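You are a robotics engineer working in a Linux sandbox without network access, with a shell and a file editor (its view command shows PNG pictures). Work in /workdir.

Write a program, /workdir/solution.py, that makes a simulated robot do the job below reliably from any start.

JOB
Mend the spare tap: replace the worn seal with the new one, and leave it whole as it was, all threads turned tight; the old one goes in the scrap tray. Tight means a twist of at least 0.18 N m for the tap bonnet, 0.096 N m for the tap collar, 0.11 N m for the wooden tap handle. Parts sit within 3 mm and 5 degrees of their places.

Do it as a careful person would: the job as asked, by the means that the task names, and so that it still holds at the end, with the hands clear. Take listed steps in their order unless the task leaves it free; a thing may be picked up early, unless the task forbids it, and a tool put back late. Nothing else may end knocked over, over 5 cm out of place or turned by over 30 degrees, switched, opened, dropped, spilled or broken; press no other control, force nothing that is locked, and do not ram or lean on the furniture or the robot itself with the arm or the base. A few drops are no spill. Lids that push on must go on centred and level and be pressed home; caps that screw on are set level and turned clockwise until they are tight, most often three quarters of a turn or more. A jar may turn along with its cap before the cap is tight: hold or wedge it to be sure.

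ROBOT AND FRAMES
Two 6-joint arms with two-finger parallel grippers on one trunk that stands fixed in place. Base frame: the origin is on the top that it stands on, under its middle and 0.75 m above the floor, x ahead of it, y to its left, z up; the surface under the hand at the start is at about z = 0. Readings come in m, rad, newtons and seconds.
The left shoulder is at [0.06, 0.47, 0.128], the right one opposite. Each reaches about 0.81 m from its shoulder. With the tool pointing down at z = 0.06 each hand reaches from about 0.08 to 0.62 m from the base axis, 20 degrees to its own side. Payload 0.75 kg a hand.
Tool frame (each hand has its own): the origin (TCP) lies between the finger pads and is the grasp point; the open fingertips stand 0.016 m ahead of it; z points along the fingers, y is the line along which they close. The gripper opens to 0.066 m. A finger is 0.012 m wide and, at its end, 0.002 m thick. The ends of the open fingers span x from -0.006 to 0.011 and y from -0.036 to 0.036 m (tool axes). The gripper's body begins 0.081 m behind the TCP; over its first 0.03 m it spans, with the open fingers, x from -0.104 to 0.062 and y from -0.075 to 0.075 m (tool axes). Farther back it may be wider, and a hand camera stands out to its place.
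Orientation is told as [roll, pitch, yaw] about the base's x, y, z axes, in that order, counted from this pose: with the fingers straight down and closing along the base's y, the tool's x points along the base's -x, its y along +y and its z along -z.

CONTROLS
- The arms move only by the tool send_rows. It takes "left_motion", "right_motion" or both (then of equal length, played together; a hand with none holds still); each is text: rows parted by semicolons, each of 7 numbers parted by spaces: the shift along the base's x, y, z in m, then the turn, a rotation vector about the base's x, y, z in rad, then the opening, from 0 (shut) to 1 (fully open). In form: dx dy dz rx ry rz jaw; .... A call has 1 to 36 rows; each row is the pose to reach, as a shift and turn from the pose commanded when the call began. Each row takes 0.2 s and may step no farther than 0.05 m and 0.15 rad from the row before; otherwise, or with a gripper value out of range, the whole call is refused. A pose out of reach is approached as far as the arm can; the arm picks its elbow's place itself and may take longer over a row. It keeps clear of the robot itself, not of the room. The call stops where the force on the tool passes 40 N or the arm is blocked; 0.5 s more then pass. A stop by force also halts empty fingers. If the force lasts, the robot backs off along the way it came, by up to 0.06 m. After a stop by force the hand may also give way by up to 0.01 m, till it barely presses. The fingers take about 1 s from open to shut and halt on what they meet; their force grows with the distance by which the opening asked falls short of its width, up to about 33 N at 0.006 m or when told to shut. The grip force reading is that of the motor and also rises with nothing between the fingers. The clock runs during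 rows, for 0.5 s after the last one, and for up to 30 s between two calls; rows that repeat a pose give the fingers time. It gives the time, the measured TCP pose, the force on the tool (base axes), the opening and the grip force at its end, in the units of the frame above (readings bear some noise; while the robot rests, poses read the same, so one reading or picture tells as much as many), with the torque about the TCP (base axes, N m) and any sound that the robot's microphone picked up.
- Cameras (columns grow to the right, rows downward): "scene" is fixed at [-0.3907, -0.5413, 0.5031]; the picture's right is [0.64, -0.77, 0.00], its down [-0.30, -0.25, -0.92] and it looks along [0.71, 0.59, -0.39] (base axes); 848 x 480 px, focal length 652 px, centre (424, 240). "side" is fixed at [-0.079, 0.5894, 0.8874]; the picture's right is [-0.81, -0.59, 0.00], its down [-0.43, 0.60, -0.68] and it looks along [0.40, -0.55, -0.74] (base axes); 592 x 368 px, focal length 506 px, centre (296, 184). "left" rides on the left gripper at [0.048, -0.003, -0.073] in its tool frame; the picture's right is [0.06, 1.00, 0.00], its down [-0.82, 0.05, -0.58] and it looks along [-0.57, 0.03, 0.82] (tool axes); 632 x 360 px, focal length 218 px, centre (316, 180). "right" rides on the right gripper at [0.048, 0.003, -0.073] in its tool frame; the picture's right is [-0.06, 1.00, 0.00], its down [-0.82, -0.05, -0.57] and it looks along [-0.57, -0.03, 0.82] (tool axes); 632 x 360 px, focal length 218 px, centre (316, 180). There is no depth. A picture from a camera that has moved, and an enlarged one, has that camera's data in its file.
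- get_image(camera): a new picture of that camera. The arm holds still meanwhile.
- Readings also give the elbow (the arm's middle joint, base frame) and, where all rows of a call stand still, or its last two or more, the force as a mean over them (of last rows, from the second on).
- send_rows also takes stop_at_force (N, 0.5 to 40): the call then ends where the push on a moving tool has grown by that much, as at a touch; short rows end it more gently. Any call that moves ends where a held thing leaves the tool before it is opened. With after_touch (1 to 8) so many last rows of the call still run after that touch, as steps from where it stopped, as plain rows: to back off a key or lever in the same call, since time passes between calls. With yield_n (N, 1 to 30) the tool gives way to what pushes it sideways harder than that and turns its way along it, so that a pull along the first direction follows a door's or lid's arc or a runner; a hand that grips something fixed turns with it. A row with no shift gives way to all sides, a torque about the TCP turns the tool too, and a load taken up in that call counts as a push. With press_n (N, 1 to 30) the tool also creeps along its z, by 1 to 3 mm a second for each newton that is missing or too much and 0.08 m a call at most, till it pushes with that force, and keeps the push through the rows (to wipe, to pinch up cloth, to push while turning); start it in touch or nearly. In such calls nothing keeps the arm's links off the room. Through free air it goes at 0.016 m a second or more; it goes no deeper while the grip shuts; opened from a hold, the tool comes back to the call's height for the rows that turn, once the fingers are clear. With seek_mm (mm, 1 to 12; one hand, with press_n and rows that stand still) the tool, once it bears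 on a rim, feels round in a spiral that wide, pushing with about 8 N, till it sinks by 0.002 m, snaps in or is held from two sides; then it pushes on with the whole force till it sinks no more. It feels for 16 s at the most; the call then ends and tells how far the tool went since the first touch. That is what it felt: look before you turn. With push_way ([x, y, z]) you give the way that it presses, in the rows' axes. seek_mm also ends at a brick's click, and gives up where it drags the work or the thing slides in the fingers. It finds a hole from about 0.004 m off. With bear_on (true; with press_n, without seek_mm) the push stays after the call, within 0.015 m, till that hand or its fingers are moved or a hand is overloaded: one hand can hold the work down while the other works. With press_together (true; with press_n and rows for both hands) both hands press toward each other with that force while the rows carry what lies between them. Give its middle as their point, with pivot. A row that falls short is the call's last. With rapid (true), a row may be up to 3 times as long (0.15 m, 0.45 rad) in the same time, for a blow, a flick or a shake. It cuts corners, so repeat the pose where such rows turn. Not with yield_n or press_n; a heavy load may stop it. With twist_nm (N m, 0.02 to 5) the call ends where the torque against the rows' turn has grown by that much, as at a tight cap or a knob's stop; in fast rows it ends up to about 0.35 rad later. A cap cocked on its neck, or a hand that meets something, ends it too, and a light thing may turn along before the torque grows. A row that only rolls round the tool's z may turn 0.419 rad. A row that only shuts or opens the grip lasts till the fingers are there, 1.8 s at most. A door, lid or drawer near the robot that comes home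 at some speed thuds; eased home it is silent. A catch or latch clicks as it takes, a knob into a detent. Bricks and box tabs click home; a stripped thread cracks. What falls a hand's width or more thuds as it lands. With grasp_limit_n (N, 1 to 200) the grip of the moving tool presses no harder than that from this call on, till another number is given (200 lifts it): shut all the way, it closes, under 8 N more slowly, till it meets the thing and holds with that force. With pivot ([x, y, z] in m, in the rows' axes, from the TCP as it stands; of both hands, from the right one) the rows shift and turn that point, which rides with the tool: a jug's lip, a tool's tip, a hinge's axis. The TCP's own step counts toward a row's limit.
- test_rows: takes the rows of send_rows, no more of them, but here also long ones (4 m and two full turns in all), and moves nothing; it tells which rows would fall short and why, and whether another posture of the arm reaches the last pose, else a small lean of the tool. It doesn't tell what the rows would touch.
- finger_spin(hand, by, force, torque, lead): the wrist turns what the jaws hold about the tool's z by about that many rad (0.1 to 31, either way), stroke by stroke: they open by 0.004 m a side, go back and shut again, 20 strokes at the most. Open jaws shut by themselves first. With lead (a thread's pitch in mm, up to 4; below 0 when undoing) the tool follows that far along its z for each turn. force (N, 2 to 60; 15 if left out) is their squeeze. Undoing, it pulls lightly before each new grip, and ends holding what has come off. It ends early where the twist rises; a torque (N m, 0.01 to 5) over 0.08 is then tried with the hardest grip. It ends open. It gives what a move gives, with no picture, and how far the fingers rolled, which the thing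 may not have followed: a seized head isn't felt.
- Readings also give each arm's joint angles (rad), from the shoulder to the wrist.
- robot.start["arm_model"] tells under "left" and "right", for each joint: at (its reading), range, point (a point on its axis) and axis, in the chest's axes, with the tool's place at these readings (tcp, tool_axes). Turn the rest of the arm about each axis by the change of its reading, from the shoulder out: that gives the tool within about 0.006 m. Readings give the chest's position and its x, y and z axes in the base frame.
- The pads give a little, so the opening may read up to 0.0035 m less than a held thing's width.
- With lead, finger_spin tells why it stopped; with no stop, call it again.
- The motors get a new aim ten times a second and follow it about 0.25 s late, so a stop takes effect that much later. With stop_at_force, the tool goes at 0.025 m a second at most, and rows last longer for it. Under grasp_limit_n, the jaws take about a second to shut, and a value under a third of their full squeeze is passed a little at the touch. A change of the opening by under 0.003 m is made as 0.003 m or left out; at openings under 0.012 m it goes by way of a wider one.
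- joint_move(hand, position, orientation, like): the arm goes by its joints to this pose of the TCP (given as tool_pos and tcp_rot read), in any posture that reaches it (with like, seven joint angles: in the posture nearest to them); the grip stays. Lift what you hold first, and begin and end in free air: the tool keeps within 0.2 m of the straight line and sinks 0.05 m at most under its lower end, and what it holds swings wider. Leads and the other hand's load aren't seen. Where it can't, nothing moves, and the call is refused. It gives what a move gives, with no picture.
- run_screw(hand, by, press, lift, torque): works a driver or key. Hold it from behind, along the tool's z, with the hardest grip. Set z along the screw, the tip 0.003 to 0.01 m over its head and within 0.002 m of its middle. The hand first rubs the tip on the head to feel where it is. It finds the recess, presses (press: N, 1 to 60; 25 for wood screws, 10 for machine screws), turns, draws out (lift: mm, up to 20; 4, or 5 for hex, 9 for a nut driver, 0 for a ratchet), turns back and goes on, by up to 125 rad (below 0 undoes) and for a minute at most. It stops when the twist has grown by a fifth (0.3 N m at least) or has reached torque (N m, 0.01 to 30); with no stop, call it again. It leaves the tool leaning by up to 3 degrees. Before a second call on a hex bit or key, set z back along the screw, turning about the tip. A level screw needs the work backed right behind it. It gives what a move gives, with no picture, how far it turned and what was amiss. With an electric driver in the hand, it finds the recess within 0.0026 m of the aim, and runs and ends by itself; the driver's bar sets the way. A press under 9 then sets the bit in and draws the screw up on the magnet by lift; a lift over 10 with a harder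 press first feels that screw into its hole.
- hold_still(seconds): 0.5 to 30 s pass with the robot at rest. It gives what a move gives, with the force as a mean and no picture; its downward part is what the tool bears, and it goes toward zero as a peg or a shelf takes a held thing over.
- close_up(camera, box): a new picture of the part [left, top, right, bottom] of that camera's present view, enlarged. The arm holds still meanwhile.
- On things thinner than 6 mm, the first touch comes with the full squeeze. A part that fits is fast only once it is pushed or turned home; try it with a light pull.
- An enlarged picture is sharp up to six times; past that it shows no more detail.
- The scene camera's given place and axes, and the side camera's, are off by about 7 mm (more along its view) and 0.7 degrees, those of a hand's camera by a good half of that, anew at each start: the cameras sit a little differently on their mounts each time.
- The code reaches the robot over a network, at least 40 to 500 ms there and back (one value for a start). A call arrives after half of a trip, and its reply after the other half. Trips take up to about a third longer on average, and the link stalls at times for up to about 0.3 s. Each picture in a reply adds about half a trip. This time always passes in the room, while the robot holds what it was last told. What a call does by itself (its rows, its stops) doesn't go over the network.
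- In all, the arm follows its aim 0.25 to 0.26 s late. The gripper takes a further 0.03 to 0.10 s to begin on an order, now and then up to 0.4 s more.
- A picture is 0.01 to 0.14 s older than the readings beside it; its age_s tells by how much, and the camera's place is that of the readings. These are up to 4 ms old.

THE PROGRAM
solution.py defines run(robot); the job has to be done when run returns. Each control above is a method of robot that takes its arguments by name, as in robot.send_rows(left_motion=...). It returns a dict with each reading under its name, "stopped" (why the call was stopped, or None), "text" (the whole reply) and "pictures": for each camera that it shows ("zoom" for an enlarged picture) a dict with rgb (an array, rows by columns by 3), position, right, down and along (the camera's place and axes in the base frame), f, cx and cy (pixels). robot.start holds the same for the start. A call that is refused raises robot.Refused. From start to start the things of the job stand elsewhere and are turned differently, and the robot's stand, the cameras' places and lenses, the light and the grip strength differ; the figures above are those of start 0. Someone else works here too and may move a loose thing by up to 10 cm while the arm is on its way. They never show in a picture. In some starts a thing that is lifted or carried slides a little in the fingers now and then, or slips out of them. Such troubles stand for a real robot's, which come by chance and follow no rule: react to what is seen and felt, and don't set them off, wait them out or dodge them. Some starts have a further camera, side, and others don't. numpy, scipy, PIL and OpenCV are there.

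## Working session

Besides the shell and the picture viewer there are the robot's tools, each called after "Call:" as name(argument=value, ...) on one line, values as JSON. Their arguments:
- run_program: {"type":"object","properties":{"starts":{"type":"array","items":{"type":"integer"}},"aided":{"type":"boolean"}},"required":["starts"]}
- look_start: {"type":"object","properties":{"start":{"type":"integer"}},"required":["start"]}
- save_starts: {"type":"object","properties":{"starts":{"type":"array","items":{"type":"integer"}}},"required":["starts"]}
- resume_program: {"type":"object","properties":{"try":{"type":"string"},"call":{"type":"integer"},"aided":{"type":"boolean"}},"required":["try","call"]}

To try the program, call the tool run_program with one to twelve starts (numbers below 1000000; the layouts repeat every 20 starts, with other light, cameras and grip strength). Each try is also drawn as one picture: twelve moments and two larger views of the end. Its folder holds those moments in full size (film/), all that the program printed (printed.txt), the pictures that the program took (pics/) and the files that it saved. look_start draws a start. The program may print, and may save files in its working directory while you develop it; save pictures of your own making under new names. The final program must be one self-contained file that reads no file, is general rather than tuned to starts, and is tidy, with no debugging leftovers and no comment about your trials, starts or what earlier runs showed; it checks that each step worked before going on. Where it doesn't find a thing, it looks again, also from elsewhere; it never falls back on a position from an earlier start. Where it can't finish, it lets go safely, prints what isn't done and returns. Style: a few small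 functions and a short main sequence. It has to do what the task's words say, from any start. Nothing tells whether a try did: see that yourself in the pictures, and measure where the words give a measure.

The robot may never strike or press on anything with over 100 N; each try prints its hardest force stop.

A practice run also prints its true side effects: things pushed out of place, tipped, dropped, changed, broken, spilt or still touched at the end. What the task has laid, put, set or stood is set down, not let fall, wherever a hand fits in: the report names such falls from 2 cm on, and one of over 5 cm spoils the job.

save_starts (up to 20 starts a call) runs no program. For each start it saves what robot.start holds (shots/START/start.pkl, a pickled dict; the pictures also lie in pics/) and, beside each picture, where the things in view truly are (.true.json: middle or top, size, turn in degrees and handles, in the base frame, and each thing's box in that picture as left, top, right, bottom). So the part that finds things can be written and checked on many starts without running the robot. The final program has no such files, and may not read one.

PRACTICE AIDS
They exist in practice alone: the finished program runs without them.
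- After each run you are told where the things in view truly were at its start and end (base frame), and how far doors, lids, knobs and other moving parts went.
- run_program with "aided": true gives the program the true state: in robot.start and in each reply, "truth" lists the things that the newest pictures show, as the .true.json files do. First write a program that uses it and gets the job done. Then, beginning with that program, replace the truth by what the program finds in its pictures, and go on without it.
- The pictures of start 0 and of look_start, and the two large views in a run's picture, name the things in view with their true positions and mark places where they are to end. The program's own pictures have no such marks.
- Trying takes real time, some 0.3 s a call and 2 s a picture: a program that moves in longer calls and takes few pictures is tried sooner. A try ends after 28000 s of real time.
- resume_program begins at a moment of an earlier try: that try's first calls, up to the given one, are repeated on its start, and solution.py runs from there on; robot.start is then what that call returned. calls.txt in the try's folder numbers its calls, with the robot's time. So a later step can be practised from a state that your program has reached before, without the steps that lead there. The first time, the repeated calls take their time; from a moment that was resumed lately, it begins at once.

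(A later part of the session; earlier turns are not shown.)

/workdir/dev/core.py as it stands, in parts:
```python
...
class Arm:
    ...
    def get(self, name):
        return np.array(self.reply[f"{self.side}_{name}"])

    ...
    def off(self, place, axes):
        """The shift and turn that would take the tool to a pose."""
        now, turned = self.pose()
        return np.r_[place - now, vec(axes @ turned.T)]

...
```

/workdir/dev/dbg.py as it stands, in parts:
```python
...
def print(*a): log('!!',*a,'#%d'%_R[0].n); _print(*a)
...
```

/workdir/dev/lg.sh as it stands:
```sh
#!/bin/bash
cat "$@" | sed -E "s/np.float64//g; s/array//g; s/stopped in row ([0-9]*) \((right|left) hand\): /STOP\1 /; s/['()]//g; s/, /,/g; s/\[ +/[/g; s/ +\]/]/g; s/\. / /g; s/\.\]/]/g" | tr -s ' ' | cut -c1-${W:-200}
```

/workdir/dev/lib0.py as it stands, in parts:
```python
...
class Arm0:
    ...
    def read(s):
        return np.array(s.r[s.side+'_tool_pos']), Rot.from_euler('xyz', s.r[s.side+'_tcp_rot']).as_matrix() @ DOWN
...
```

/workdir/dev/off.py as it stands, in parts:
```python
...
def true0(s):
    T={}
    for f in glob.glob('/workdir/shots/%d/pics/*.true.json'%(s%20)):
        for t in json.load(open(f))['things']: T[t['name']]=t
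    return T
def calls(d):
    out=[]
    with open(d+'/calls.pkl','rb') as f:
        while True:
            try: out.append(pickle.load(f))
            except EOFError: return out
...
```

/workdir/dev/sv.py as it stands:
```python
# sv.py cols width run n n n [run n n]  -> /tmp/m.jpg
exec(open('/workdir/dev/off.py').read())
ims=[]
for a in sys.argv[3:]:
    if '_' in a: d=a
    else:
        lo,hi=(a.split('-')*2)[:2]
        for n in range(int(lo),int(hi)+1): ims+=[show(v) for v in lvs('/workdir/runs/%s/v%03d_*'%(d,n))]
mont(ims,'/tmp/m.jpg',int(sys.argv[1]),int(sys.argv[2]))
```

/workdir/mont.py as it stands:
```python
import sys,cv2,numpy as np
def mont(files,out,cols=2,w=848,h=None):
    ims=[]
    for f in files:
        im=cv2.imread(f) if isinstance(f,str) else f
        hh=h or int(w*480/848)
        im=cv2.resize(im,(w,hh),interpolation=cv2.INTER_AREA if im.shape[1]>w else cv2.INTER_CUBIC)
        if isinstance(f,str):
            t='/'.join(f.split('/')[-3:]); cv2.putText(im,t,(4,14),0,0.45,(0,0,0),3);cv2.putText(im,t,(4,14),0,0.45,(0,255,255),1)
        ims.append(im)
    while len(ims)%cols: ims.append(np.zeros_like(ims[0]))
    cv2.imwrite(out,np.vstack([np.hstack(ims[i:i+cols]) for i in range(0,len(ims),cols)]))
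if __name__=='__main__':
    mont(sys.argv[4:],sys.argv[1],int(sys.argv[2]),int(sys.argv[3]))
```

```bash
cd /workdir; python3 dev/sv.py 3 500 039_start240 81 039_start243 166-167; grep -A3 'stock' runs/039_start240/log.txt | grep stock | cut -c1-150; grep 'stock' runs/039_start243/log.txt | cut -c1-150; W=170 dev/lg.sh runs/039_start243/log.txt | awk '{if(match($0,/#[0-9]+/)) n=substr($0,RSTART+1,RLENGTH-1)+0} n>=190&&n<=232' | grep -v ' stance '
```

```text
 . grip<sweep<take_stock #10 p [ 284.6 -471.1  318.6] t [0.  0.1] gap 65.9 F [ 2.7 -0.3  1.7] T 0.06 q6 -0.00 
 . sweep<take_stock<take_stock #11 p [ 320.5 -222.7  315.1] t [-0.2 -0.6] gap 65.9 F [-3.4 -2.  -2.6] T 0.02 q6 0.76 
 . sweep<take_stock<take_stock #13 p [ 341.4 -353.4  331.2] t [13.6 24.8] gap 65.9 F [1.7 1.  2.8] T 0.02 q6 -0.13 
 . sweep<take_stock<take_stock #15 p [ 208.6 -373.5  314.8] t [25.4  5.7] gap 65.9 F [1.2 1.6 1.6] T 0.05 q6 1.44 
 . sweep<take_stock<take_stock #17 p [ 142.5 -316.2  337.2] t [ 0.5 16. ] gap 65.9 F [-1.1 -0.8 -3.7] T -0.04 q6 1.15 
 . sweep<take_stock<take_stock #19 p [ 110.6 -172.2  310.4] t [ 15.9 -16.5] gap 65.9 F [-0.5 -2.8 -3.4] T 0.03 q6 1.25 
 . sweep<take_stock<take_stock #21 p [159.3 -23.4 315.7] t [22.2 15.2] gap 65.9 F [ 0.3 -4.1 -2.6] T -0.01 q6 2.17 
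 . sweep<take_stock<take_stock #23 p [236.9 -75.5 300. ] t [-6.2  0.4] gap 65.9 F [-2.4 -5.9 -3.9] T -0.07 q6 1.16 
 . sweep<take_stock<take_stock #25 p [321.3 -15.5 321.9] t [ 4.5 26.5] gap 65.9 F [4.2 7.1 4.2] T 0.0 q6 0.70 
 . sweep<take_stock<take_stock #27 p [ 224.8 -173.1  317.1] t [ 23.3 -10. ] gap 65.9 F [1.1 4.9 1.8] T 0.0 q6 0.09 
 . sweep<take_stock<take_stock #29 p [ 230.7 -299.1  305.6] t [-10.5  -8.6] gap 65.9 F [2.4 2.6 1. ] T 0.0 q6 0.08 
 . sweep<take_stock<take_stock #31 p [ 252.1 -367.4  360. ] t [16.  11.1] gap 65.9 F [1.4 0.1 2.6] T -0.04 q6 -0.75 
 . sweep<take_stock<take_stock #33 p [ 382.9 -275.5  317.2] t [5.4 8.9] gap 65.9 F [-2.7 -1.8 -3.8] T -0.03 q6 -1.08 
 . sweep<take_stock<take_stock #35 p [ 288.3 -235.7  308.7] t [-13.9  20.8] gap 65.9 F [4.  2.8 1.7] T 0.04 q6 0.01 
 . sweep<take_stock<take_stock #37 p [ 214.3 -247.7  312.8] t [0.7 0.3] gap 65.9 F [1.3 2.9 2.1] T 0.05 q6 0.76 
 . overlook<find_tap<take_stock #39 p [ 202.8 -257.2  313.2] t [ 1.8 42. ] gap 65.9 F [2.  1.  1.6] T -0.09 q6 -0.55 
 . overlook<find_tap<take_stock #41 p [  99.9 -218.8  299.3] t [26.3 30.3] gap 65.9 F [ 1.2 -2.3 -1.9] T 0.02 q6 0.66 
   stock 5 [ 0.2144 -0.0867 -0.0009] facing -90 stand [217, -89, 76] -87.0/0 handle [217, -89, 193] -87.0/0
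 . grip<sweep<take_stock #382 p [281.9 471.  321.1] t [0.6 0.2] gap 65.9 F [0.9 0.4 0.3] T -0.01 q6 0.00 
 . sweep<take_stock<take_stock #383 p [319.4 225.8 317.9] t [0.1 0.6] gap 65.9 F [-2.2  2.7 -4.3] T 0.03 q6 0.76 
 . sweep<take_stock<take_stock #385 p [339.6 352.1 327.8] t [ 13.4 -24.5] gap 65.9 F [3.1 0.1 2.4] T -0.03 q6 -0.12 
 . sweep<take_stock<take_stock #387 p [214.2 374.6 316.7] t [25.6 -5.7] gap 65.9 F [ 0.4 -1.7  1.8] T -0.01 q6 1.39 
 . sweep<take_stock<take_stock #389 p [142.7 313.2 336. ] t [  0.2 -16.1] gap 65.9 F [-1.1  0.9 -2.2] T 0.04 q6 1.16 
 . sweep<take_stock<take_stock #391 p [110.1 173.6 309.8] t [16.1 16.4] gap 65.9 F [-0.5  3.1 -2.8] T -0.03 q6 1.26 
 . sweep<take_stock<take_stock #393 p [161.3  22.1 316.3] t [ 22.2 -15.4] gap 65.9 F [-1.3  4.3 -2.8] T -0.03 q6 2.17 
 . sweep<take_stock<take_stock #395 p [235.8  74.6 302.9] t [-6.1 -0.4] gap 65.9 F [-2.8  4.7 -4.1] T 0.05 q6 1.16 
 . sweep<take_stock<take_stock #397 p [322.8  16.6 316.5] t [  4.6 -26.3] gap 65.9 F [ 4.3 -6.7  4.4] T 0.01 q6 0.69 
 . sweep<take_stock<take_stock #399 p [225.3 171.8 320.4] t [23.   9.9] gap 65.9 F [ 1.6 -3.5  1.5] T -0.04 q6 0.08 
 . sweep<take_stock<take_stock #401 p [228.4 299.  306.4] t [-10.4   9.1] gap 65.9 F [ 2.  -2.4  1.9] T 0.02 q6 0.10 
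 . sweep<take_stock<take_stock #403 p [251.  369.2 359.3] t [ 15.7 -11.3] gap 65.9 F [ 2.  -0.2  3.3] T 0.01 q6 -0.76 
 . sweep<take_stock<take_stock #405 p [382.3 273.5 317.3] t [ 5.5 -9.1] gap 65.9 F [-3.2  1.3 -2.7] T 0.05 q6 -1.08 
 . sweep<take_stock<take_stock #407 p [288.7 239.  310.1] t [-13.8 -20.6] gap 65.9 F [ 4.3 -2.   2.2] T -0.04 q6 0.01 
 . sweep<take_stock<take_stock #409 p [213.7 247.6 309.8] t [ 0.7 -0.4] gap 65.9 F [ 2.1 -2.5  2.8] T -0.01 q6 0.76 
 . overlook<find_tap<take_stock #411 p [133.8  55.  312.7] t [ 17.7 -29.3] gap 65.9 F [0.5 1.  1.1] T 0.01 q6 0.28 
 . overlook<find_tap<take_stock #413 p [253.1  88.9 304.2] t [ -8.3 -36. ] gap 65.9 F [-2.2  3.1 -2.8] T 0.02 q6 -0.31 
   stock 1 [ 0.2221 -0.0892 -0.0027] facing -81 stand [217, -89, 76] -87.0/0 worn [216, -89, 115] -87.0/0
 . grip<sweep<take_stock #622 p [ 287.2 -470.5  324.2] t [0.4 0.1] gap 65.9 F [ 0.5 -0.6 -2.5] T -0.05 q6 0.05 
 . sweep<take_stock<take_stock #623 p [ 318.6 -224.9  322.9] t [ 0.3 -0.5] gap 65.9 F [-3.1 -3.2 -3.8] T 0.01 q6 0.81 
 . sweep<take_stock<take_stock #625 p [ 340.2 -353.5  332.6] t [13.7 24.7] gap 65.9 F [3.  0.4 2.4] T 0.03 q6 -0.04 
 . sweep<take_stock<take_stock #627 p [ 208.8 -373.4  310.5] t [24.6  5.3] gap 65.9 F [2.5 0.7 1.1] T 0.02 q6 1.48 
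 . sweep<take_stock<take_stock #629 p [ 144.1 -312.7  337.8] t [ 0.5 16.3] gap 65.9 F [-0.5 -0.2 -2.4] T -0.05 q6 1.21 
 . sweep<take_stock<take_stock #631 p [ 107.5 -174.2  306.6] t [ 16.4 -16.5] gap 65.9 F [ 0.1 -3.3 -2.5] T 0.02 q6 1.32 
 . sweep<take_stock<take_stock #633 p [159.3 -22.2 316.6] t [21.8 15.1] gap 65.9 F [ 0.4 -5.  -3. ] T -0.01 q6 2.24 
 . sweep<take_stock<take_stock #635 p [239.3 -75.  305.8] t [-6.3  1.3] gap 65.9 F [-3.4 -5.8 -4.8] T -0.03 q6 1.22 
 . sweep<take_stock<take_stock #637 p [320.3 -14.9 318.4] t [ 4.7 26.7] gap 65.9 F [4.9 6.3 4.1] T 0.0 q6 0.77 
 . sweep<take_stock<take_stock #639 p [ 228.2 -172.9  317.1] t [23.5 -9.3] gap 65.9 F [1.  3.8 2.9] T 0.07 q6 0.13 
 . sweep<take_stock<take_stock #641 p [ 228.6 -298.7  305.5] t [-10.5  -8.8] gap 65.9 F [2.6 2.9 1.1] T -0.03 q6 0.15 
 . sweep<take_stock<take_stock #643 p [ 255.5 -367.5  361. ] t [16.4 11.5] gap 65.9 F [1.  0.3 3.3] T -0.03 q6 -0.69 
 . sweep<take_stock<take_stock #645 p [ 380.1 -275.4  316. ] t [5.6 9.4] gap 65.9 F [-2.7 -1.8 -2.9] T -0.04 q6 -1.02 
 . sweep<take_stock<take_stock #647 p [ 288.6 -237.7  312.2] t [-14.9  20.9] gap 65.9 F [3.5 2.3 2.8] T 0.02 q6 0.07 
 . sweep<take_stock<take_stock #649 p [ 213.5 -247.1  309.7] t [ 0.3 -0. ] gap 65.9 F [1.4 3.3 2.3] T 0.05 q6 0.81 
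 . overlook<find_tap<take_stock #651 p [ 203.8 -255.9  312.3] t [ 1.1 36. ] gap 65.9 F [1.7 1.2 2.7] T 0.02 q6 -0.45 
 . overlook<find_tap<take_stock #653 p [ 102.2 -215.3  304.2] t [23.1 26. ] gap 65.9 F [-0.1 -1.4 -2.1] T 0.05 q6 0.56 
   stock 2 [ 0.2143 -0.0878 -0.0019] facing -90 stand [217, -89, 76] -87.0/0 bonnet [375, -589, 11] 104.0/0
 . grip<sweep<take_stock #11 p [ 285.2 -471.9  321.9] t [ 0.5 -0.1] gap 65.9 F [ 2.4 -1.3  1.3] T 0.0 q6 0.00 
 . sweep<take_stock<take_stock #12 p [ 320.5 -225.9  316.8] t [ 0.  -0.5] gap 65.9 F [-3.4 -2.6 -3. ] T 0.03 q6 0.75 
 . sweep<take_stock<take_stock #14 p [ 337.7 -352.6  331. ] t [13.5 24.6] gap 65.9 F [1.7 0.5 1.9] T 0.01 q6 -0.12 
 . sweep<take_stock<take_stock #16 p [ 212.6 -372.4  313.6] t [25.4  5.8] gap 65.9 F [0.4 1.2 2.2] T 0.03 q6 1.42 
 . sweep<take_stock<take_stock #18 p [ 142.  -315.   336.8] t [ 0.7 16.1] gap 65.9 F [-1.5 -0.2 -2.8] T -0.03 q6 1.16 
 . sweep<take_stock<take_stock #20 p [ 109.8 -173.4  309.5] t [ 15.9 -16.5] gap 65.9 F [ 0.7 -4.4 -2.9] T 0.02 q6 1.26 
 . sweep<take_stock<take_stock #22 p [159.6 -21.1 317.5] t [21.8 15.2] gap 65.9 F [-0.9 -4.4 -2.3] T -0.03 q6 2.17 
 . sweep<take_stock<take_stock #24 p [238.3 -76.4 301.4] t [-6.4  0.8] gap 65.9 F [-2.5 -5.  -3.5] T -0.04 q6 1.16 
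 . sweep<take_stock<take_stock #26 p [321.7 -15.6 319.4] t [ 4.8 26.4] gap 65.9 F [3.4 6.4 3.1] T 0.02 q6 0.70 
 . sweep<take_stock<take_stock #28 p [ 225.7 -173.5  320.1] t [23.6 -9.6] gap 65.9 F [0.3 3.3 2.7] T 0.05 q6 0.08 
 . sweep<take_stock<take_stock #30 p [ 229.5 -300.3  302.9] t [-10.9  -9. ] gap 65.9 F [1.9 2.7 1.5] T -0.03 q6 0.08 
 . sweep<take_stock<take_stock #32 p [ 251.2 -368.2  361.9] t [16.1 11.4] gap 65.9 F [1.4 0.5 2.5] T 0.01 q6 -0.75 
 . sweep<take_stock<take_stock #34 p [ 382.8 -273.5  315.7] t [5.1 8.7] gap 65.9 F [-3.4 -0.9 -2.9] T -0.02 q6 -1.07 
 . sweep<take_stock<take_stock #36 p [ 287.2 -237.9  309.9] t [-13.8  20.8] gap 65.9 F [2.8 1.4 2.1] T 0.01 q6 0.01 
 . sweep<take_stock<take_stock #38 p [ 215.5 -248.   312.8] t [0.8 0.4] gap 65.9 F [2.5 1.4 2.8] T 0.04 q6 0.75 
 . overlook<find_tap<take_stock #40 p [ 186.5 -252.6  309.9] t [-1.7 41. ] gap 65.9 F [1.2 1.7 1.8] T -0.08 q6 -0.56 
 . overlook<find_tap<take_stock #42 p [  86.5 -218.5  306.4] t [22.7 33.6] gap 65.9 F [ 0.6 -1.5 -3.1] T 0.06 q6 0.59 
   stock 5 [ 0.1871 -0.0798 -0.0007] facing -112 stand [187, -81, 76] -109.0/0 handle [187, -81, 193] -109.0/0
 . grip<sweep<take_stock #134 p [ 284.8 -471.   320.7] t [0.3 0.1] gap 63.6 F [ 2.  -0.1  2.5] T -0.01 q6 0.02 
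 . sweep<take_stock<take_stock #135 p [ 320.3 -226.   319. ] t [ 0. -0.] gap 63.6 F [-2.7 -1.8 -3.2] T -0.01 q6 0.78 
 . sweep<take_stock<take_stock #137 p [ 338.1 -353.3  330.4] t [13.5 24.1] gap 63.6 F [3.  0.3 2.3] T 0.03 q6 -0.09 
 . sweep<take_stock<take_stock #139 p [ 212.7 -372.9  313.1] t [25.9  6.5] gap 63.6 F [ 1.2 -0.2  1.5] T 0.08 q6 1.42 
 . sweep<take_stock<take_stock #141 p [ 142.3 -313.4  335.9] t [ 0.4 16. ] gap 63.6 F [-0.2 -0.8 -2.6] T -0.03 q6 1.19 
 . sweep<take_stock<take_stock #143 p [ 110.1 -173.8  309.8] t [ 16.1 -16.5] gap 63.6 F [ 0.5 -3.7 -3.4] T 0.04 q6 1.28 
 . sweep<take_stock<take_stock #145 p [160.7 -21.7 319.4] t [21.7 15.9] gap 63.6 F [-1.3 -4.7 -4.2] T -0.01 q6 2.18 
 . sweep<take_stock<take_stock #147 p [235.8 -75.9 301.8] t [-5.7  0.6] gap 63.6 F [-1.9 -4.9 -4.7] T -0.04 q6 1.19 
 . sweep<take_stock<take_stock #149 p [321.6 -16.3 321.5] t [ 4.8 25.9] gap 63.6 F [3.6 5.3 3.5] T 0.01 q6 0.73 
 . sweep<take_stock<take_stock #151 p [ 227.2 -173.4  317. ] t [23.9 -9.7] gap 63.6 F [1.5 3.8 2. ] T 0.02 q6 0.10 
 . sweep<take_stock<take_stock #153 p [ 229.2 -300.   302.5] t [-10.8  -8.5] gap 63.6 F [3.  2.  1.6] T -0.03 q6 0.11 
 . sweep<take_stock<take_stock #155 p [ 251.8 -367.9  360.3] t [16.4 10.4] gap 63.6 F [0.6 1.6 2.6] T -0.03 q6 -0.71 
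 . sweep<take_stock<take_stock #157 p [ 381.5 -274.8  317.4] t [5.6 8.7] gap 63.6 F [-3.4 -1.9 -3. ] T -0.01 q6 -1.05 
 . sweep<take_stock<take_stock #159 p [ 286.4 -237.1  309.7] t [-13.6  21.7] gap 63.6 F [3.  1.6 2.8] T 0.06 q6 0.03 
 . sweep<take_stock<take_stock #161 p [ 215.9 -247.7  311.1] t [0.5 0.7] gap 63.6 F [1.9 1.1 1.9] T 0.0 q6 0.77 
 . overlook<find_tap<take_stock #163 p [ 190.2 -247.9  311.3] t [-1.2 40.9] gap 63.6 F [0.5 1.2 2. ] T -0.02 q6 -0.56 
 . overlook<find_tap<take_stock #165 p [  87.7 -213.9  305.8] t [23.6 33. ] gap 63.6 F [ 1.2 -1.  -2.4] T 0.04 q6 0.59 
   stock 4 [ 0.1876 -0.0786 -0.0008] facing -112 stand [187, -81, 76] -109.0/0 handle [202, -263, 13] -21.0/86
 . grip<sweep<take_stock #234 p [ 283.9 -470.3  316.9] t [-0.1  0.3] gap 64.0 F [2.1 0.8 1.9] T 0.01 q6 0.02 
 . sweep<take_stock<take_stock #235 p [ 320.6 -226.1  318.8] t [-0.3 -0.2] gap 64.0 F [-1.9 -2.9 -2.9] T 0.0 q6 0.77 
 . sweep<take_stock<take_stock #237 p [ 338.9 -352.7  329.5] t [13.8 24. ] gap 64.0 F [3.3 0.2 2.2] T 0.01 q6 -0.09 
 . sweep<take_stock<take_stock #239 p [ 211.  -374.3  313.9] t [25.7  6.2] gap 64.0 F [2.1 0.3 1.2] T 0.01 q6 1.43 
 . sweep<take_stock<take_stock #241 p [ 142.4 -312.2  336.3] t [ 0.7 16.4] gap 64.0 F [-1.  -0.6 -4.1] T -0.05 q6 1.19 
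 . sweep<take_stock<take_stock #243 p [ 109.7 -173.4  310.8] t [ 15.8 -16.7] gap 64.0 F [ 0.5 -3.9 -3.1] T 0.01 q6 1.28 
 . sweep<take_stock<take_stock #245 p [161.  -22.9 318.2] t [21.8 15.6] gap 64.0 F [-0.9 -5.5 -3.1] T -0.05 q6 2.19 
 . sweep<take_stock<take_stock #247 p [236.1 -75.6 301.3] t [-6.   0.8] gap 64.0 F [-2.6 -4.7 -3.4] T -0.04 q6 1.19 
 . sweep<take_stock<take_stock #249 p [321.8 -15.6 319.9] t [ 5.1 26.2] gap 64.0 F [4.3 5.4 3. ] T 0.0 q6 0.72 
 . sweep<take_stock<take_stock #251 p [ 227.3 -173.7  318.5] t [23.9 -9.8] gap 64.0 F [1.8 3.7 1.8] T 0.0 q6 0.11 
 . sweep<take_stock<take_stock #253 p [ 228.6 -301.6  302.6] t [-10.6  -8.8] gap 64.0 F [2.5 1.8 2.2] T -0.01 q6 0.11 
 . sweep<take_stock<take_stock #255 p [ 251.4 -367.1  361.8] t [16.1 10.7] gap 64.0 F [1.8 0.5 2.8] T -0.02 q6 -0.72 
 . sweep<take_stock<take_stock #257 p [ 381.2 -272.3  316.9] t [5.6 8.7] gap 64.0 F [-3.1 -2.  -3.1] T -0.04 q6 -1.05 
 . sweep<take_stock<take_stock #259 p [ 288.2 -239.7  308.9] t [-13.4  21.4] gap 64.0 F [3.4 1.4 2.1] T 0.01 q6 0.03 
 . sweep<take_stock<take_stock #261 p [ 215.9 -246.8  312.2] t [0.1 1.1] gap 64.0 F [1.8 2.  2.1] T 0.03 q6 0.77 
 . overlook<find_tap<take_stock #263 p [ 104.7 -215.7  311.2] t [21.1 33.9] gap 64.0 F [0.8 1.9 2.7] T -0.02 q6 0.50 
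 . overlook<find_tap<take_stock #265 p [   6.8 -215.8  307.7] t [39.1 27.2] gap 64.0 F [ 1.6 -0.8 -2. ] T 0.06 q6 0.82 
   stock 4 [ 0.1877 -0.0786 -0.0008] facing -112 stand [187, -81, 76] -109.0/0 handle [502, -469, 47] -167.0/0
 . grip<sweep<take_stock #527 p [277.  468.8 320.4] t [-0.4 -0. ] gap 65.9 F [ 0.6  0.  -0.5] T 0.05 q6 0.01 
 . sweep<take_stock<take_stock #528 p [323.9 225.5 317.3] t [-0.1  0.5] gap 65.9 F [-3.   1.7 -3.3] T -0.03 q6 0.74 
 . sweep<take_stock<take_stock #530 p [338.3 351.7 330.5] t [ 13.5 -24.8] gap 65.9 F [1.7 0.2 2.6] T -0.01 q6 -0.12 
 . sweep<take_stock<take_stock #532 p [212.4 375.4 313.9] t [25.2 -5.2] gap 65.9 F [ 0.2 -1.8  2. ] T -0.05 q6 1.41 
 . sweep<take_stock<take_stock #534 p [140.3 310.7 336.9] t [  0.4 -16.5] gap 65.9 F [ 0.1  0.7 -2.7] T 0.04 q6 1.17 
 . sweep<take_stock<take_stock #536 p [110.4 174.9 309.6] t [16.3 16.7] gap 65.9 F [-0.4  3.2 -2.6] T 0.02 q6 1.26 
 . sweep<take_stock<take_stock #538 p [160.7  21.6 317.1] t [ 22.  -15.5] gap 65.9 F [ 0.2  1.  -0.5] T 0.02 q6 2.17 
 . sweep<take_stock<take_stock #540 p [237.1  75.4 301.6] t [-6.1 -0.6] gap 65.9 F [-2.2  5.5 -3.7] T 0.01 q6 1.17 
 . sweep<take_stock<take_stock #542 p [320.1  15.9 318.2] t [  4.7 -26. ] gap 65.9 F [ 2.6 -5.1  2.9] T 0.03 q6 0.70 
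 . sweep<take_stock<take_stock #544 p [227.8 172.  319.9] t [23.1  9.5] gap 65.9 F [ 1.7 -3.8  2.6] T -0.06 q6 0.08 
 . sweep<take_stock<take_stock #546 p [228.8 299.8 303.9] t [-10.5   9. ] gap 65.9 F [ 2.7 -2.3  1.9] T 0.01 q6 0.09 
 . sweep<take_stock<take_stock #548 p [251.5 367.6 360.9] t [ 15.9 -11.2] gap 65.9 F [ 1.2 -1.1  3.6] T -0.02 q6 -0.74 
 . sweep<take_stock<take_stock #550 p [382.2 273.4 317. ] t [ 5.3 -8.8] gap 65.9 F [-2.8  1.7 -3.2] T 0.02 q6 -1.07 
 . sweep<take_stock<take_stock #552 p [287.6 238.4 309.2] t [-13.8 -20.9] gap 65.9 F [ 3.3 -1.6  2.5] T -0.05 q6 0.01 
 . sweep<take_stock<take_stock #554 p [214.9 247.7 311.1] t [0.7 0. ] gap 65.9 F [ 1.1 -0.6 -0.2] T -0.02 q6 0.75 
 . overlook<find_tap<take_stock #556 p [120.6  66.  319.9] t [ 13.7 -31.9] gap 65.9 F [-0.2  0.2  1.2] T 0.02 q6 0.34 
 . overlook<find_tap<take_stock #558 p [260.6 102.5 302.7] t [-11.  -36.3] gap 65.9 F [-1.3  2.2 -1. ] T 0.07 q6 -0.34 
   stock 1 [ 0.203  -0.0812  0.0013] facing -115 stand [187, -81, 76] -109.0/0 worn [186, -81, 115] -109.0/0
 . grip<sweep<take_stock #789 p [ 283.6 -469.2  321.4] t [ 0. -0.] gap 65.9 F [1.4 0.5 2.4] T -0.01 q6 0.02 
 . sweep<take_stock<take_stock #790 p [ 320.2 -227.6  317.2] t [-0.1 -0.2] gap 65.9 F [-2.9 -2.5 -3.6] T 0.02 q6 0.77 
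 . sweep<take_stock<take_stock #792 p [ 339.  -353.   331.4] t [13.7 24.1] gap 65.9 F [ 2.8 -0.2  2.8] T 0.04 q6 -0.09 
 . sweep<take_stock<take_stock #794 p [ 212.3 -372.9  313.3] t [25.7  7. ] gap 65.9 F [1.1 0.2 2. ] T 0.04 q6 1.42 
 . sweep<take_stock<take_stock #796 p [ 142.2 -313.6  335.7] t [ 0.8 16. ] gap 65.9 F [-0.3 -1.3 -2.9] T -0.07 q6 1.19 
 . sweep<take_stock<take_stock #798 p [ 110.3 -174.3  310.3] t [ 16.1 -16.9] gap 65.9 F [-0.2 -2.4 -2.1] T 0.03 q6 1.27 
 . sweep<take_stock<take_stock #800 p [160.1 -20.8 319.9] t [21.7 16. ] gap 65.9 F [ 0.  -3.8 -2.2] T -0.03 q6 2.19 
 . sweep<take_stock<take_stock #802 p [236.6 -76.2 300. ] t [-5.6  0.5] gap 65.9 F [-3.5 -5.7 -3.6] T -0.03 q6 1.18 
 . sweep<take_stock<take_stock #804 p [321.2 -16.5 321.5] t [ 4.7 26. ] gap 65.9 F [2.5 2.9 1.4] T 0.0 q6 0.73 
 . sweep<take_stock<take_stock #806 p [ 226.5 -172.2  317. ] t [23.9 -9.6] gap 65.9 F [0.  4.  1.9] T 0.03 q6 0.11 
 . sweep<take_stock<take_stock #808 p [ 229.  -300.9  302.8] t [-10.7  -8.7] gap 65.9 F [2.3 3.  1.7] T -0.03 q6 0.10 
 . sweep<take_stock<take_stock #810 p [ 252.1 -368.6  361.9] t [16.3 10.7] gap 65.9 F [ 0.8 -0.1  3. ] T -0.03 q6 -0.72 
 . sweep<take_stock<take_stock #812 p [ 383.3 -273.   316.7] t [5.3 8.6] gap 65.9 F [-2.1 -2.5 -2.6] T -0.01 q6 -1.06 
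 . sweep<take_stock<take_stock #814 p [ 285.8 -238.   308.6] t [-13.5  21.4] gap 65.9 F [3.5 1.4 2.7] T 0.02 q6 0.03 
 . sweep<take_stock<take_stock #816 p [ 215.9 -247.7  311.9] t [0.5 0.7] gap 65.9 F [1.8 3.1 2.3] T 0.03 q6 0.77 
 . overlook<find_tap<take_stock #818 p [ 187.4 -250.4  311.2] t [-1.2 35.2] gap 65.9 F [0.8 1.4 3.2] T 0.0 q6 -0.48 
 . overlook<find_tap<take_stock #820 p [  88.  -215.7  306.2] t [20.5 28.8] gap 65.9 F [ 0.6 -0.8 -2.1] T 0.01 q6 0.52 
   stock 2 [ 0.1867 -0.08   -0.0007] facing -112 stand [187, -81, 76] -109.0/0 bonnet [413, -595, 11] 71.0/0
 . grip<sweep<take_stock #1069 p [ 282.6 -470.2  317.7] t [-0.7  0.1] gap 64.3 F [ 0.2  0.1 -3. ] T -0.01 q6 0.02 
 . sweep<take_stock<take_stock #1070 p [ 321.4 -225.2  322.6] t [ 0.5 -0.1] gap 64.3 F [-2.2 -3.1 -3. ] T 0.01 q6 0.78 
 . sweep<take_stock<take_stock #1072 p [ 339.1 -353.4  330.4] t [14.  24.1] gap 64.3 F [ 2.6 -0.2  2.7] T 0.04 q6 -0.09 
 . sweep<take_stock<take_stock #1074 p [ 211.9 -373.8  313.4] t [25.6  6.5] gap 64.3 F [0.8 0.6 2.1] T 0.05 q6 1.42 
 . sweep<take_stock<take_stock #1076 p [ 142.5 -313.9  336.3] t [ 0.5 16.1] gap 64.3 F [-0.8 -0.9 -3.2] T -0.02 q6 1.18 
 . sweep<take_stock<take_stock #1078 p [ 109.8 -172.4  309.6] t [ 16.1 -16.4] gap 64.3 F [ 0.4 -4.2 -2.7] T 0.01 q6 1.28 
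 . sweep<take_stock<take_stock #1080 p [160.1 -23.3 318.5] t [21.5 15.6] gap 64.3 F [-0.7 -3.8 -1.5] T -0.01 q6 2.18 
 . sweep<take_stock<take_stock #1082 p [237.4 -75.1 302.4] t [-5.7  0.9] gap 64.3 F [-2.4 -5.3 -2.8] T -0.04 q6 1.18 
 . sweep<take_stock<take_stock #1084 p [321.1 -15.5 319.4] t [ 4.9 26. ] gap 64.3 F [4.  6.3 2.8] T -0.01 q6 0.73 
 . sweep<take_stock<take_stock #1086 p [ 225.7 -173.9  318.3] t [23.6 -9.7] gap 64.3 F [1.3 4.1 2. ] T 0.06 q6 0.11 
 . sweep<take_stock<take_stock #1088 p [ 229.9 -300.8  302. ] t [-10.5  -8.9] gap 64.3 F [2.  2.2 1.8] T -0.04 q6 0.10 
 . sweep<take_stock<take_stock #1090 p [ 251.8 -366.7  361.5] t [16.1 10.9] gap 64.3 F [1.  1.1 2.2] T 0.01 q6 -0.72 
 . sweep<take_stock<take_stock #1092 p [ 381.9 -273.5  317.3] t [5.6 8.6] gap 64.3 F [-3.1 -1.1 -3.6] T 0.01 q6 -1.05 
 . sweep<take_stock<take_stock #1094 p [ 287.6 -238.8  308.9] t [-13.6  21.4] gap 64.3 F [3.3 1.6 2.2] T 0.05 q6 0.02 
 . sweep<take_stock<take_stock #1096 p [ 215.9 -247.7  311.9] t [0.4 1. ] gap 64.3 F [2.  2.1 2.3] T 0.05 q6 0.77 
 . overlook<find_tap<take_stock #1098 p [ 188.5 -250.5  311.3] t [-0.9 40.9] gap 64.3 F [1.5 1.2 1.8] T -0.08 q6 -0.56 
 . overlook<find_tap<take_stock #1100 p [  86.4 -215.   305.8] t [23.6 33.2] gap 64.3 F [ 1.3 -1.1 -1.6] T 0.02 q6 0.60 
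   stock 4 [ 0.1872 -0.0797 -0.0007] facing -112 stand [186, -81, 76] -109.0/0 handle [474, -474, 13] -109.0/86
 . grip<sweep<take_stock #1192 p [ 281.9 -468.9  323.7] t [0.5 0. ] gap 64.0 F [2.8 0.1 2.2] T 0.0 q6 0.02 
 . sweep<take_stock<take_stock #1193 p [ 321.2 -227.8  318.4] t [-0.3 -0. ] gap 64.0 F [-3.3 -3.2 -2.9] T 0.02 q6 0.77 
 . sweep<take_stock<take_stock #1195 p [ 338.8 -352.   329.8] t [13.7 24. ] gap 64.0 F [ 1.8 -0.5  2.2] T 0.02 q6 -0.09 
 . sweep<take_stock<take_stock #1197 p [ 212.  -373.7  313.7] t [25.9  6.3] gap 64.0 F [1.3 0.  2.4] T 0.02 q6 1.43 
 . sweep<take_stock<take_stock #1199 p [ 141.5 -312.4  336.7] t [ 0.4 16.1] gap 64.0 F [-1.2  0.2 -2.5] T -0.08 q6 1.20 
 . sweep<take_stock<take_stock #1201 p [ 110.2 -173.5  310.2] t [ 15.9 -16.5] gap 64.0 F [-0.4 -2.8 -2.3] T 0.02 q6 1.28 
 . sweep<take_stock<take_stock #1203 p [159.3 -22.2 317.9] t [21.7 15.6] gap 64.0 F [-1.  -3.3 -2.8] T -0.02 q6 2.18 
 . sweep<take_stock<take_stock #1205 p [237.  -76.  302.5] t [-5.9  0.7] gap 64.0 F [-2.4 -5.  -4.3] T -0.02 q6 1.18 
 . sweep<take_stock<take_stock #1207 p [321.8 -17.  319.4] t [ 5.1 26.2] gap 64.0 F [3.  4.9 3. ] T 0.0 q6 0.73 
 . sweep<take_stock<take_stock #1209 p [ 227.5 -173.3  318.8] t [23.7 -9.5] gap 64.0 F [1.1 4.7 1.8] T 0.02 q6 0.10 
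 . sweep<take_stock<take_stock #1211 p [ 227.9 -300.9  302. ] t [-10.9  -8.9] gap 64.0 F [1.4 1.6 0.9] T -0.01 q6 0.11 
 . sweep<take_stock<take_stock #1213 p [ 251.3 -366.7  361.9] t [16.7 11. ] gap 64.0 F [1.5 1.5 2.8] T -0.03 q6 -0.71 
 . sweep<take_stock<take_stock #1215 p [ 383.1 -275.3  316.1] t [5.3 8.3] gap 64.0 F [-2.6 -2.1 -3.4] T -0.02 q6 -1.05 
 . sweep<take_stock<take_stock #1217 p [ 287.2 -237.   309.6] t [-13.6  21.4] gap 64.0 F [2.5 1.7 1.6] T 0.05 q6 0.03 
 . sweep<take_stock<take_stock #1219 p [ 215.1 -247.7  312.2] t [0.4 0.6] gap 64.0 F [1.7 2.3 2. ] T 0.01 q6 0.77 
 . overlook<find_tap<take_stock #1221 p [ 266.3 -315.3  310.9] t [-16.7  45.4] gap 64.0 F [1.1 0.2 0.8] T -0.05 q6 -0.78 
 . overlook<find_tap<take_stock #1223 p [ 190.1 -244.5  310.6] t [-3.2 41.5] gap 64.0 F [1.1 1.2 1.5] T 0.03 q6 -0.60 
   stock 4 [ 0.1877 -0.0811 -0.0007] facing -112 stand [186, -81, 76] -109.0/0 handle [567, -391, 13] -104.0/86
 slide<approach<pick #190 p [212.2 -238.6 30.4] t [-4.1 -10.6] gap 63.6 F [0.6 1.3 1.5] T -0.03 q6 3.00 
 slide<approach<pick #191 p [211.9 -240 27.8] t [-4.1 -10.6] gap 63.6 F [-0.2 1 1.8] T 0.0 q6 3.00 
 grip<clasp<pick #192 p [212 -240.3 27.2] t [-4.1 -10.7] gap 38.6 F [0.4 1 1.9] T -0.01 q6 3.00 
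 settle<centre<clasp #193 p [211.7 -240.7 26.3] t [-4.2 -10.7] gap 38.6 F [0.6 1.5 0.1] T 0.0 q6 2.99 
 fit v079 centre [185.4 -307.9 8.7] d [-0.1 0.2 0.7] s 0.73 tool [-66.4 -0.8 31.3] 
 grip<clasp<pick #195 p [211.9 -241 26.2] t [-4.2 -10.7] gap 27.9 F [0.1 2.5 1.8] T 0.0 q6 2.99 
 relax<clasp<pick #196 p [211.9 -241 26.2] t [-4.2 -10.7] gap 27.9 F [-0.5 -0.3 -1.1] T -0.02 q6 2.99 
 slide<pick<pick #197 p [211.8 -240 28.6] t [-3.9 -10.3] gap 27.9 F [1 -0.2 -3.3] T -0.01 q6 3.00 
 slide<pick<pick #198 p [212.1 -239.1 31.7] t [-3.9 -10.3] gap 27.9 F [0.3 -0.7 -4] T 0.0 q6 3.00 
 slide<pick<pick #199 p [212.8 -239 35] t [-4.1 -10.8] gap 27.9 F [-0.2 0.4 -3.6] T -0.01 q6 2.99 
 slide<pick<pick #200 p [213.2 -238.5 39.2] t [-3.7 -10.3] gap 27.9 F [1.3 3.6 -1.7] T 0.01 q6 2.99 
 slide<pick<pick #201 p [211.9 -239.5 39] t [-4 -10.5] gap 27.9 F [-0.2 0.6 0] T 0.01 q6 2.99 
 slide<pick<pick #202 p [211.3 -240.4 37.7] t [-4.2 -10.7] gap 27.9 F [-0.2 0.7 1.5] T -0.01 q6 2.99 
 picked stand [187,-81,76] -109.0/0 handle [202,-263,24] -21.0/86
 follow<rise<cheapest #203 p [219.4 -220.7 143.2] t [-5.1 -12.6] gap 27.9 F [0.2 -0.4 -2.7] T 0.06 q6 2.99 
 follow<rise<cheapest #204 p [220.5 -216.7 206.5] t [-4.1 -10.5] gap 27.9 F [0.7 -0.6 -1.9] T 0.01 q6 2.98 
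 follow<travel<set_down #206 p [194.1 -257.7 210.8] t [-0.5 -1.4] gap 27.9 F [1.7 2.4 0.7] T -0.02 q6 0.04 
 follow<travel<set_down #207 p [304.4 -463.5 204.2] t [-0.1 -0.1] gap 27.9 F [-1.8 -1.1 -2.1] T -0.01 q6 0.01 
 follow<travel<set_down #208 p [500.7 -377 205.4] t [0.5 -54.8] gap 27.9 F [-4.4 -3.4 -0.5] T -0.13 q6 -1.15 
 follow<travel<set_down #209 p [498.7 -368.1 152] t [2.8 -54.8] gap 27.9 F [-1.1 0 -1.5] T 0.05 q6 -0.99 STOP3 the arm was blocked hand on something 
!! handle: the arm was blocked hand on something outside #209
 follow<rise<cheapest #210 p [496.9 -323.4 173.8] t [2.3 -54.8] gap 27.9 F [-4.4 -4.5 -0.4] T 0.03 q6 -1.07 
 follow<rise<cheapest #211 p [497.8 -315.7 200.5] t [2.6 -54.9] gap 27.9 F [-2.9 -2.7 -1.6] T 0.06 q6 -1.20 
 follow<travel<set_down #213 p [293.6 -383.6 212.5] t [-0.1 -0.6] gap 27.9 F [1.8 1.6 1.2] T 0.03 q6 0.07 
 follow<travel<set_down #214 p [308.4 -463.6 207.1] t [1 0.1] gap 27.9 F [1.3 0.5 1.8] T -0.02 q6 0.02 
 follow<travel<set_down #215 p [496.6 -372.4 201.6] t [1.2 -55] gap 27.9 F [-3.2 -2.5 -0.6] T -0.09 q6 -1.13 
 follow<travel<set_down #216 p [497.8 -370.5 142.8] t [1.9 -54.8] gap 27.9 F [1.3 -0.1 1.8] T -0.05 q6 -0.97 
 follow<travel<set_down #217 p [496.6 -457.8 101.8] t [1.3 -55] gap 27.9 F [3.8 3 -2.7] T -0.11 q6 -0.87 
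 fit v080 in_hand [491.4 -454.3 27.1] d [-3.6 -18.1 -3.9] s 0.40 tool [-71.9 2.4 17.5] [3.9 -13.4]
 fit v081 in_hand [495.8 -464.2 25.4] d [0.5 -17.1 -3.3] s 0.52 tool [-70.7 -1.7 27.6] [0.2 -6]
 fit v082 in_hand [495.8 -463.1 27.1] d [0.2 -5.1 -0.7] s 0.52 tool [-69.3 -1.7 26.1] [0.4 -6.2]
 fit v083 in_hand [495.9 -469.4 27.6] d [-0.1 -0.2 -1] s 0.74 tool [-67.1 -1.5 31.9] [0.3 -0.4]
 fit v084 in_hand [495.8 -473 30.2] d [-0.6 6.9 -1] s 0.52 tool [-63.6 -1.3 34.7] [0.4 4.9]
 fit v085 in_hand [489.2 -492.3 30.5] d [-7.6 -2 -4.8] s 0.42 tool [-58.1 5.9 52.9] [4.8 15.2]
 fit v086 in_hand [493.7 -489.7 43.1] d [-3.5 10.1 2.2] s 0.32 tool [-46.6 1.7 47] [0.1 23.5]
 settle<set_down<park #219 p [498.5 -457.5 91.5] t [1.4 -55.1] gap 27.9 F [-3.6 -2.2 -0.1] T -0.1 q6 -0.84 
 settle<set_down<park #220 p [500.4 -457.3 87.3] t [1.4 -55] gap 27.9 F [-4.6 -1.8 -0.3] T -0.09 q6 -0.84 
 touch_down<set_down<park #221 p [502 -457.7 78.2] t [1.5 -55] gap 27.9 F [-0.4 -1 1] T 0.09 q6 -0.82 STOP9 the force on the tool changed by as muc
 touch_down<set_down<park #222 p [502.2 -457.7 78.2] t [1.6 -55] gap 27.9 F [-0.7 -0.5 1] T 0.08 q6 -0.82 STOP4 the force on the tool changed by as muc
 grip<set_down<park #223 p [502.3 -457.7 78.4] t [1.4 -55.1] gap 43.0 F [-3.3 -1.5 1.5] T 0.04 q6 -0.82 
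 grip<set_down<park #224 p [502.5 -457.7 78.5] t [1.6 -55.1] gap 64.0 F [-2.4 -1.2 1.3] T -0.02 q6 -0.83 
 fit v087 set_down [502.2 -468.4 0.2] d [0.1 1.3 0.2] s 0.71 tool [-71.6 -1 32] 
 grip<let_go<let_go #226 p [502.4 -457.8 78.8] t [1.6 -55] gap 64.0 F [-2.2 -1 0.6] T -0.01 q6 -0.83 
 follow<rise<travel #227 p [501.2 -351.5 112.3] t [1.8 -55.2] gap 64.0 F [2.7 1.5 -0.8] T -0.07 q6 -0.96 STOP5 the arm was blocked; the commanded pose
!! handle: the arm was blocked #227
 grip<let_go<let_go #228 p [501.3 -352 112.3] t [1.5 -55.2] gap 64.0 F [1 1.5 -0.8] T -0.03 q6 -0.96 
 follow<rise<travel #229 p [499.2 -271.5 136.5] t [2.2 -55.2] gap 64.0 F [-5.5 -5.7 -0.3] T 0.08 q6 -1.16 right hand out of reach,approached as far as the arm can: r
 follow<rise<travel #230 p [499.3 -271.9 136.7] t [2.2 -55.3] gap 64.0 F [6.5 6 -1.5] T -0.1 q6 -1.17 right hand out of reach,approached as far as the arm can: r
 follow<travel<home #231 p [287.9 -364.6 332.6] t [0.7 -0.1] gap 64.0 F [1.7 0.8 2.4] T -0.02 q6 0.06 
 follow<travel<home #232 p [307.4 -471.6 323.2] t [0.5 0.3] gap 64.0 F [0.6 -0.7 1] T 0.01 q6 0.01 
```

View /tmp/m.jpg

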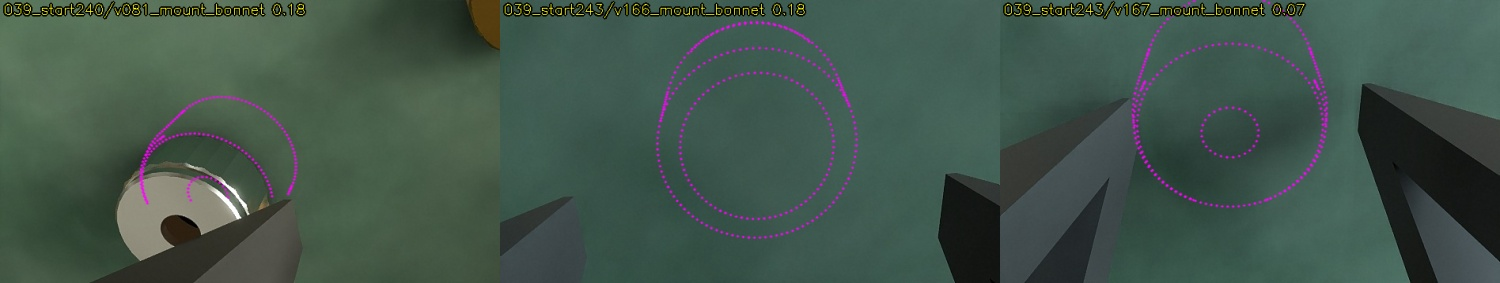

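```bash
cd /workdir; python3 - <<'EOF'
exec(open('/workdir/dev/off.py').read())
for s in range(20):
    T=true0(s); t=T.get('spare tap leaflet')
    print(s,{k:v for k,v in t.items() if k not in('name','box')} if t else None)
for n,k,kw,r in calls('/workdir/runs/039_start243'):
    if n in(208,209,216,227,229,230): print(n,r['stopped'],r['right_elbow'],r['right_joint angles'],r['text'].split('\n')[-1][:200])
EOF
ls runs/039_start243/film
```

```text
0 {'centre': [0.49, -0.146, 0.133], 'size': [0.42, 0.193, 0.265], 'yaw': -100.0, 'tilt': 0, 'foot_top_z': [0.0, 0.265]}
1 {'centre': [0.596, -0.097, 0.133], 'size': [0.42, 0.193, 0.265], 'yaw': -99.0, 'tilt': 0, 'foot_top_z': [0.0, 0.265]}
2 {'centre': [0.595, -0.159, 0.133], 'size': [0.42, 0.193, 0.265], 'yaw': -96.0, 'tilt': 0, 'foot_top_z': [0.0, 0.265]}
3 {'centre': [0.497, -0.053, 0.133], 'size': [0.42, 0.193, 0.265], 'yaw': -91.0, 'tilt': 0, 'foot_top_z': [0.0, 0.265]}
4 {'centre': [0.393, -0.054, 0.133], 'size': [0.42, 0.193, 0.265], 'yaw': -88.0, 'tilt': 0, 'foot_top_z': [0.0, 0.265]}
5 {'centre': [0.494, 0.072, 0.133], 'size': [0.42, 0.193, 0.265], 'yaw': -99.0, 'tilt': 0, 'foot_top_z': [0.0, 0.265]}
6 {'centre': [0.495, -0.084, 0.133], 'size': [0.42, 0.193, 0.265], 'yaw': -91.0, 'tilt': 0, 'foot_top_z': [0.0, 0.265]}
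7 {'centre': [0.439, -0.124, 0.133], 'size': [0.42, 0.193, 0.265], 'yaw': -101.0, 'tilt': 0, 'foot_top_z': [0.0, 0.265]}
8 {'centre': [0.545, -0.105, 0.133], 'size': [0.42, 0.193, 0.265], 'yaw': -78.0, 'tilt': 0, 'foot_top_z': [0.0, 0.265]}
9 {'centre': [0.542, -0.006, 0.133], 'size': [0.42, 0.193, 0.265], 'yaw': -94.0, 'tilt': 0, 'foot_top_z': [0.0, 0.265]}
10 {'centre': [0.598, -0.002, 0.133], 'size': [0.42, 0.193, 0.265], 'yaw': -81.0, 'tilt': 0, 'foot_top_z': [0.0, 0.265]}
11 {'centre': [0.492, -0.091, 0.133], 'size': [0.42, 0.193, 0.265], 'yaw': -83.0, 'tilt': 0, 'foot_top_z': [0.0, 0.265]}
12 {'centre': [0.446, 0.074, 0.133], 'size': [0.42, 0.193, 0.265], 'yaw': -72.0, 'tilt': 0, 'foot_top_z': [0.0, 0.265]}
13 {'centre': [0.497, -0.128, 0.133], 'size': [0.42, 0.193, 0.265], 'yaw': -89.0, 'tilt': 0, 'foot_top_z': [0.0, 0.265]}
14 {'centre': [0.593, -0.049, 0.133], 'size': [0.42, 0.193, 0.265], 'yaw': -82.0, 'tilt': 0, 'foot_top_z': [0.0, 0.265]}
15 {'centre': [0.544, -0.052, 0.133], 'size': [0.42, 0.193, 0.265], 'yaw': -91.0, 'tilt': 0, 'foot_top_z': [0.0, 0.265]}
16 {'centre': [0.542, -0.028, 0.133], 'size': [0.42, 0.193, 0.265], 'yaw': -97.0, 'tilt': 0, 'foot_top_z': [0.0, 0.265]}
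17 {'centre': [0.448, 0.051, 0.133], 'size': [0.42, 0.193, 0.265], 'yaw': -79.0, 'tilt': 0, 'foot_top_z': [0.0, 0.265]}
18 {'centre': [0.591, -0.112, 0.133], 'size': [0.42, 0.193, 0.265], 'yaw': -78.0, 'tilt': 0, 'foot_top_z': [0.0, 0.265]}
19 {'centre': [0.597, -0.063, 0.133], 'size': [0.42, 0.193, 0.265], 'yaw': -84.0, 'tilt': 0, 'foot_top_z': [0.0, 0.265]}
208 None [0.2549, -0.3441, 0.3279] [0.574, 0.663, 0.0, 1.126, -1.11, 2.035, -1.145] chest axes: [[1.0, 0.0, 0.0], [0.0, 1.0, 0.0], [0.0, 0.0, 1.0]]
209 stopped in row 3 (right hand): the arm was blocked (hand on something outside); the commanded pose is now the measured one [0.259, -0.334, 0.3161] [0.599, 0.714, 0.0, 1.225, -1.066, 1.955, -0.991] stopped in row 3 (right hand): the arm was blocked (hand on something outside); the commanded pose is now the measured one
216 None [0.2621, -0.3339, 0.3122] [0.593, 0.728, 0.0, 1.23, -1.054, 1.953, -0.974] stops so far: 1
227 stopped in row 5 (right hand): the arm was blocked; the commanded pose is now the measured one [0.2732, -0.318, 0.286] [0.62, 0.834, 0.0, 1.154, -1.045, 1.976, -0.956] stopped in row 5 (right hand): the arm was blocked; the commanded pose is now the measured one
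229 None [0.2729, -0.2771, 0.2342] [0.737, 1.021, 0.0, 0.705, -1.119, 2.19, -1.161] stops so far: 2
230 None [0.2729, -0.2771, 0.2342] [0.737, 1.021, 0.0, 0.707, -1.124, 2.192, -1.169] stops so far: 2
00_0s.png
01_55s.png
02_100s.png
03_163s.png
04_255s.png
05_397s.png
06_545s.png
07_712s.png
08_877s.png
09_1081s.png
10_1332s.png
11_1623s.png
```

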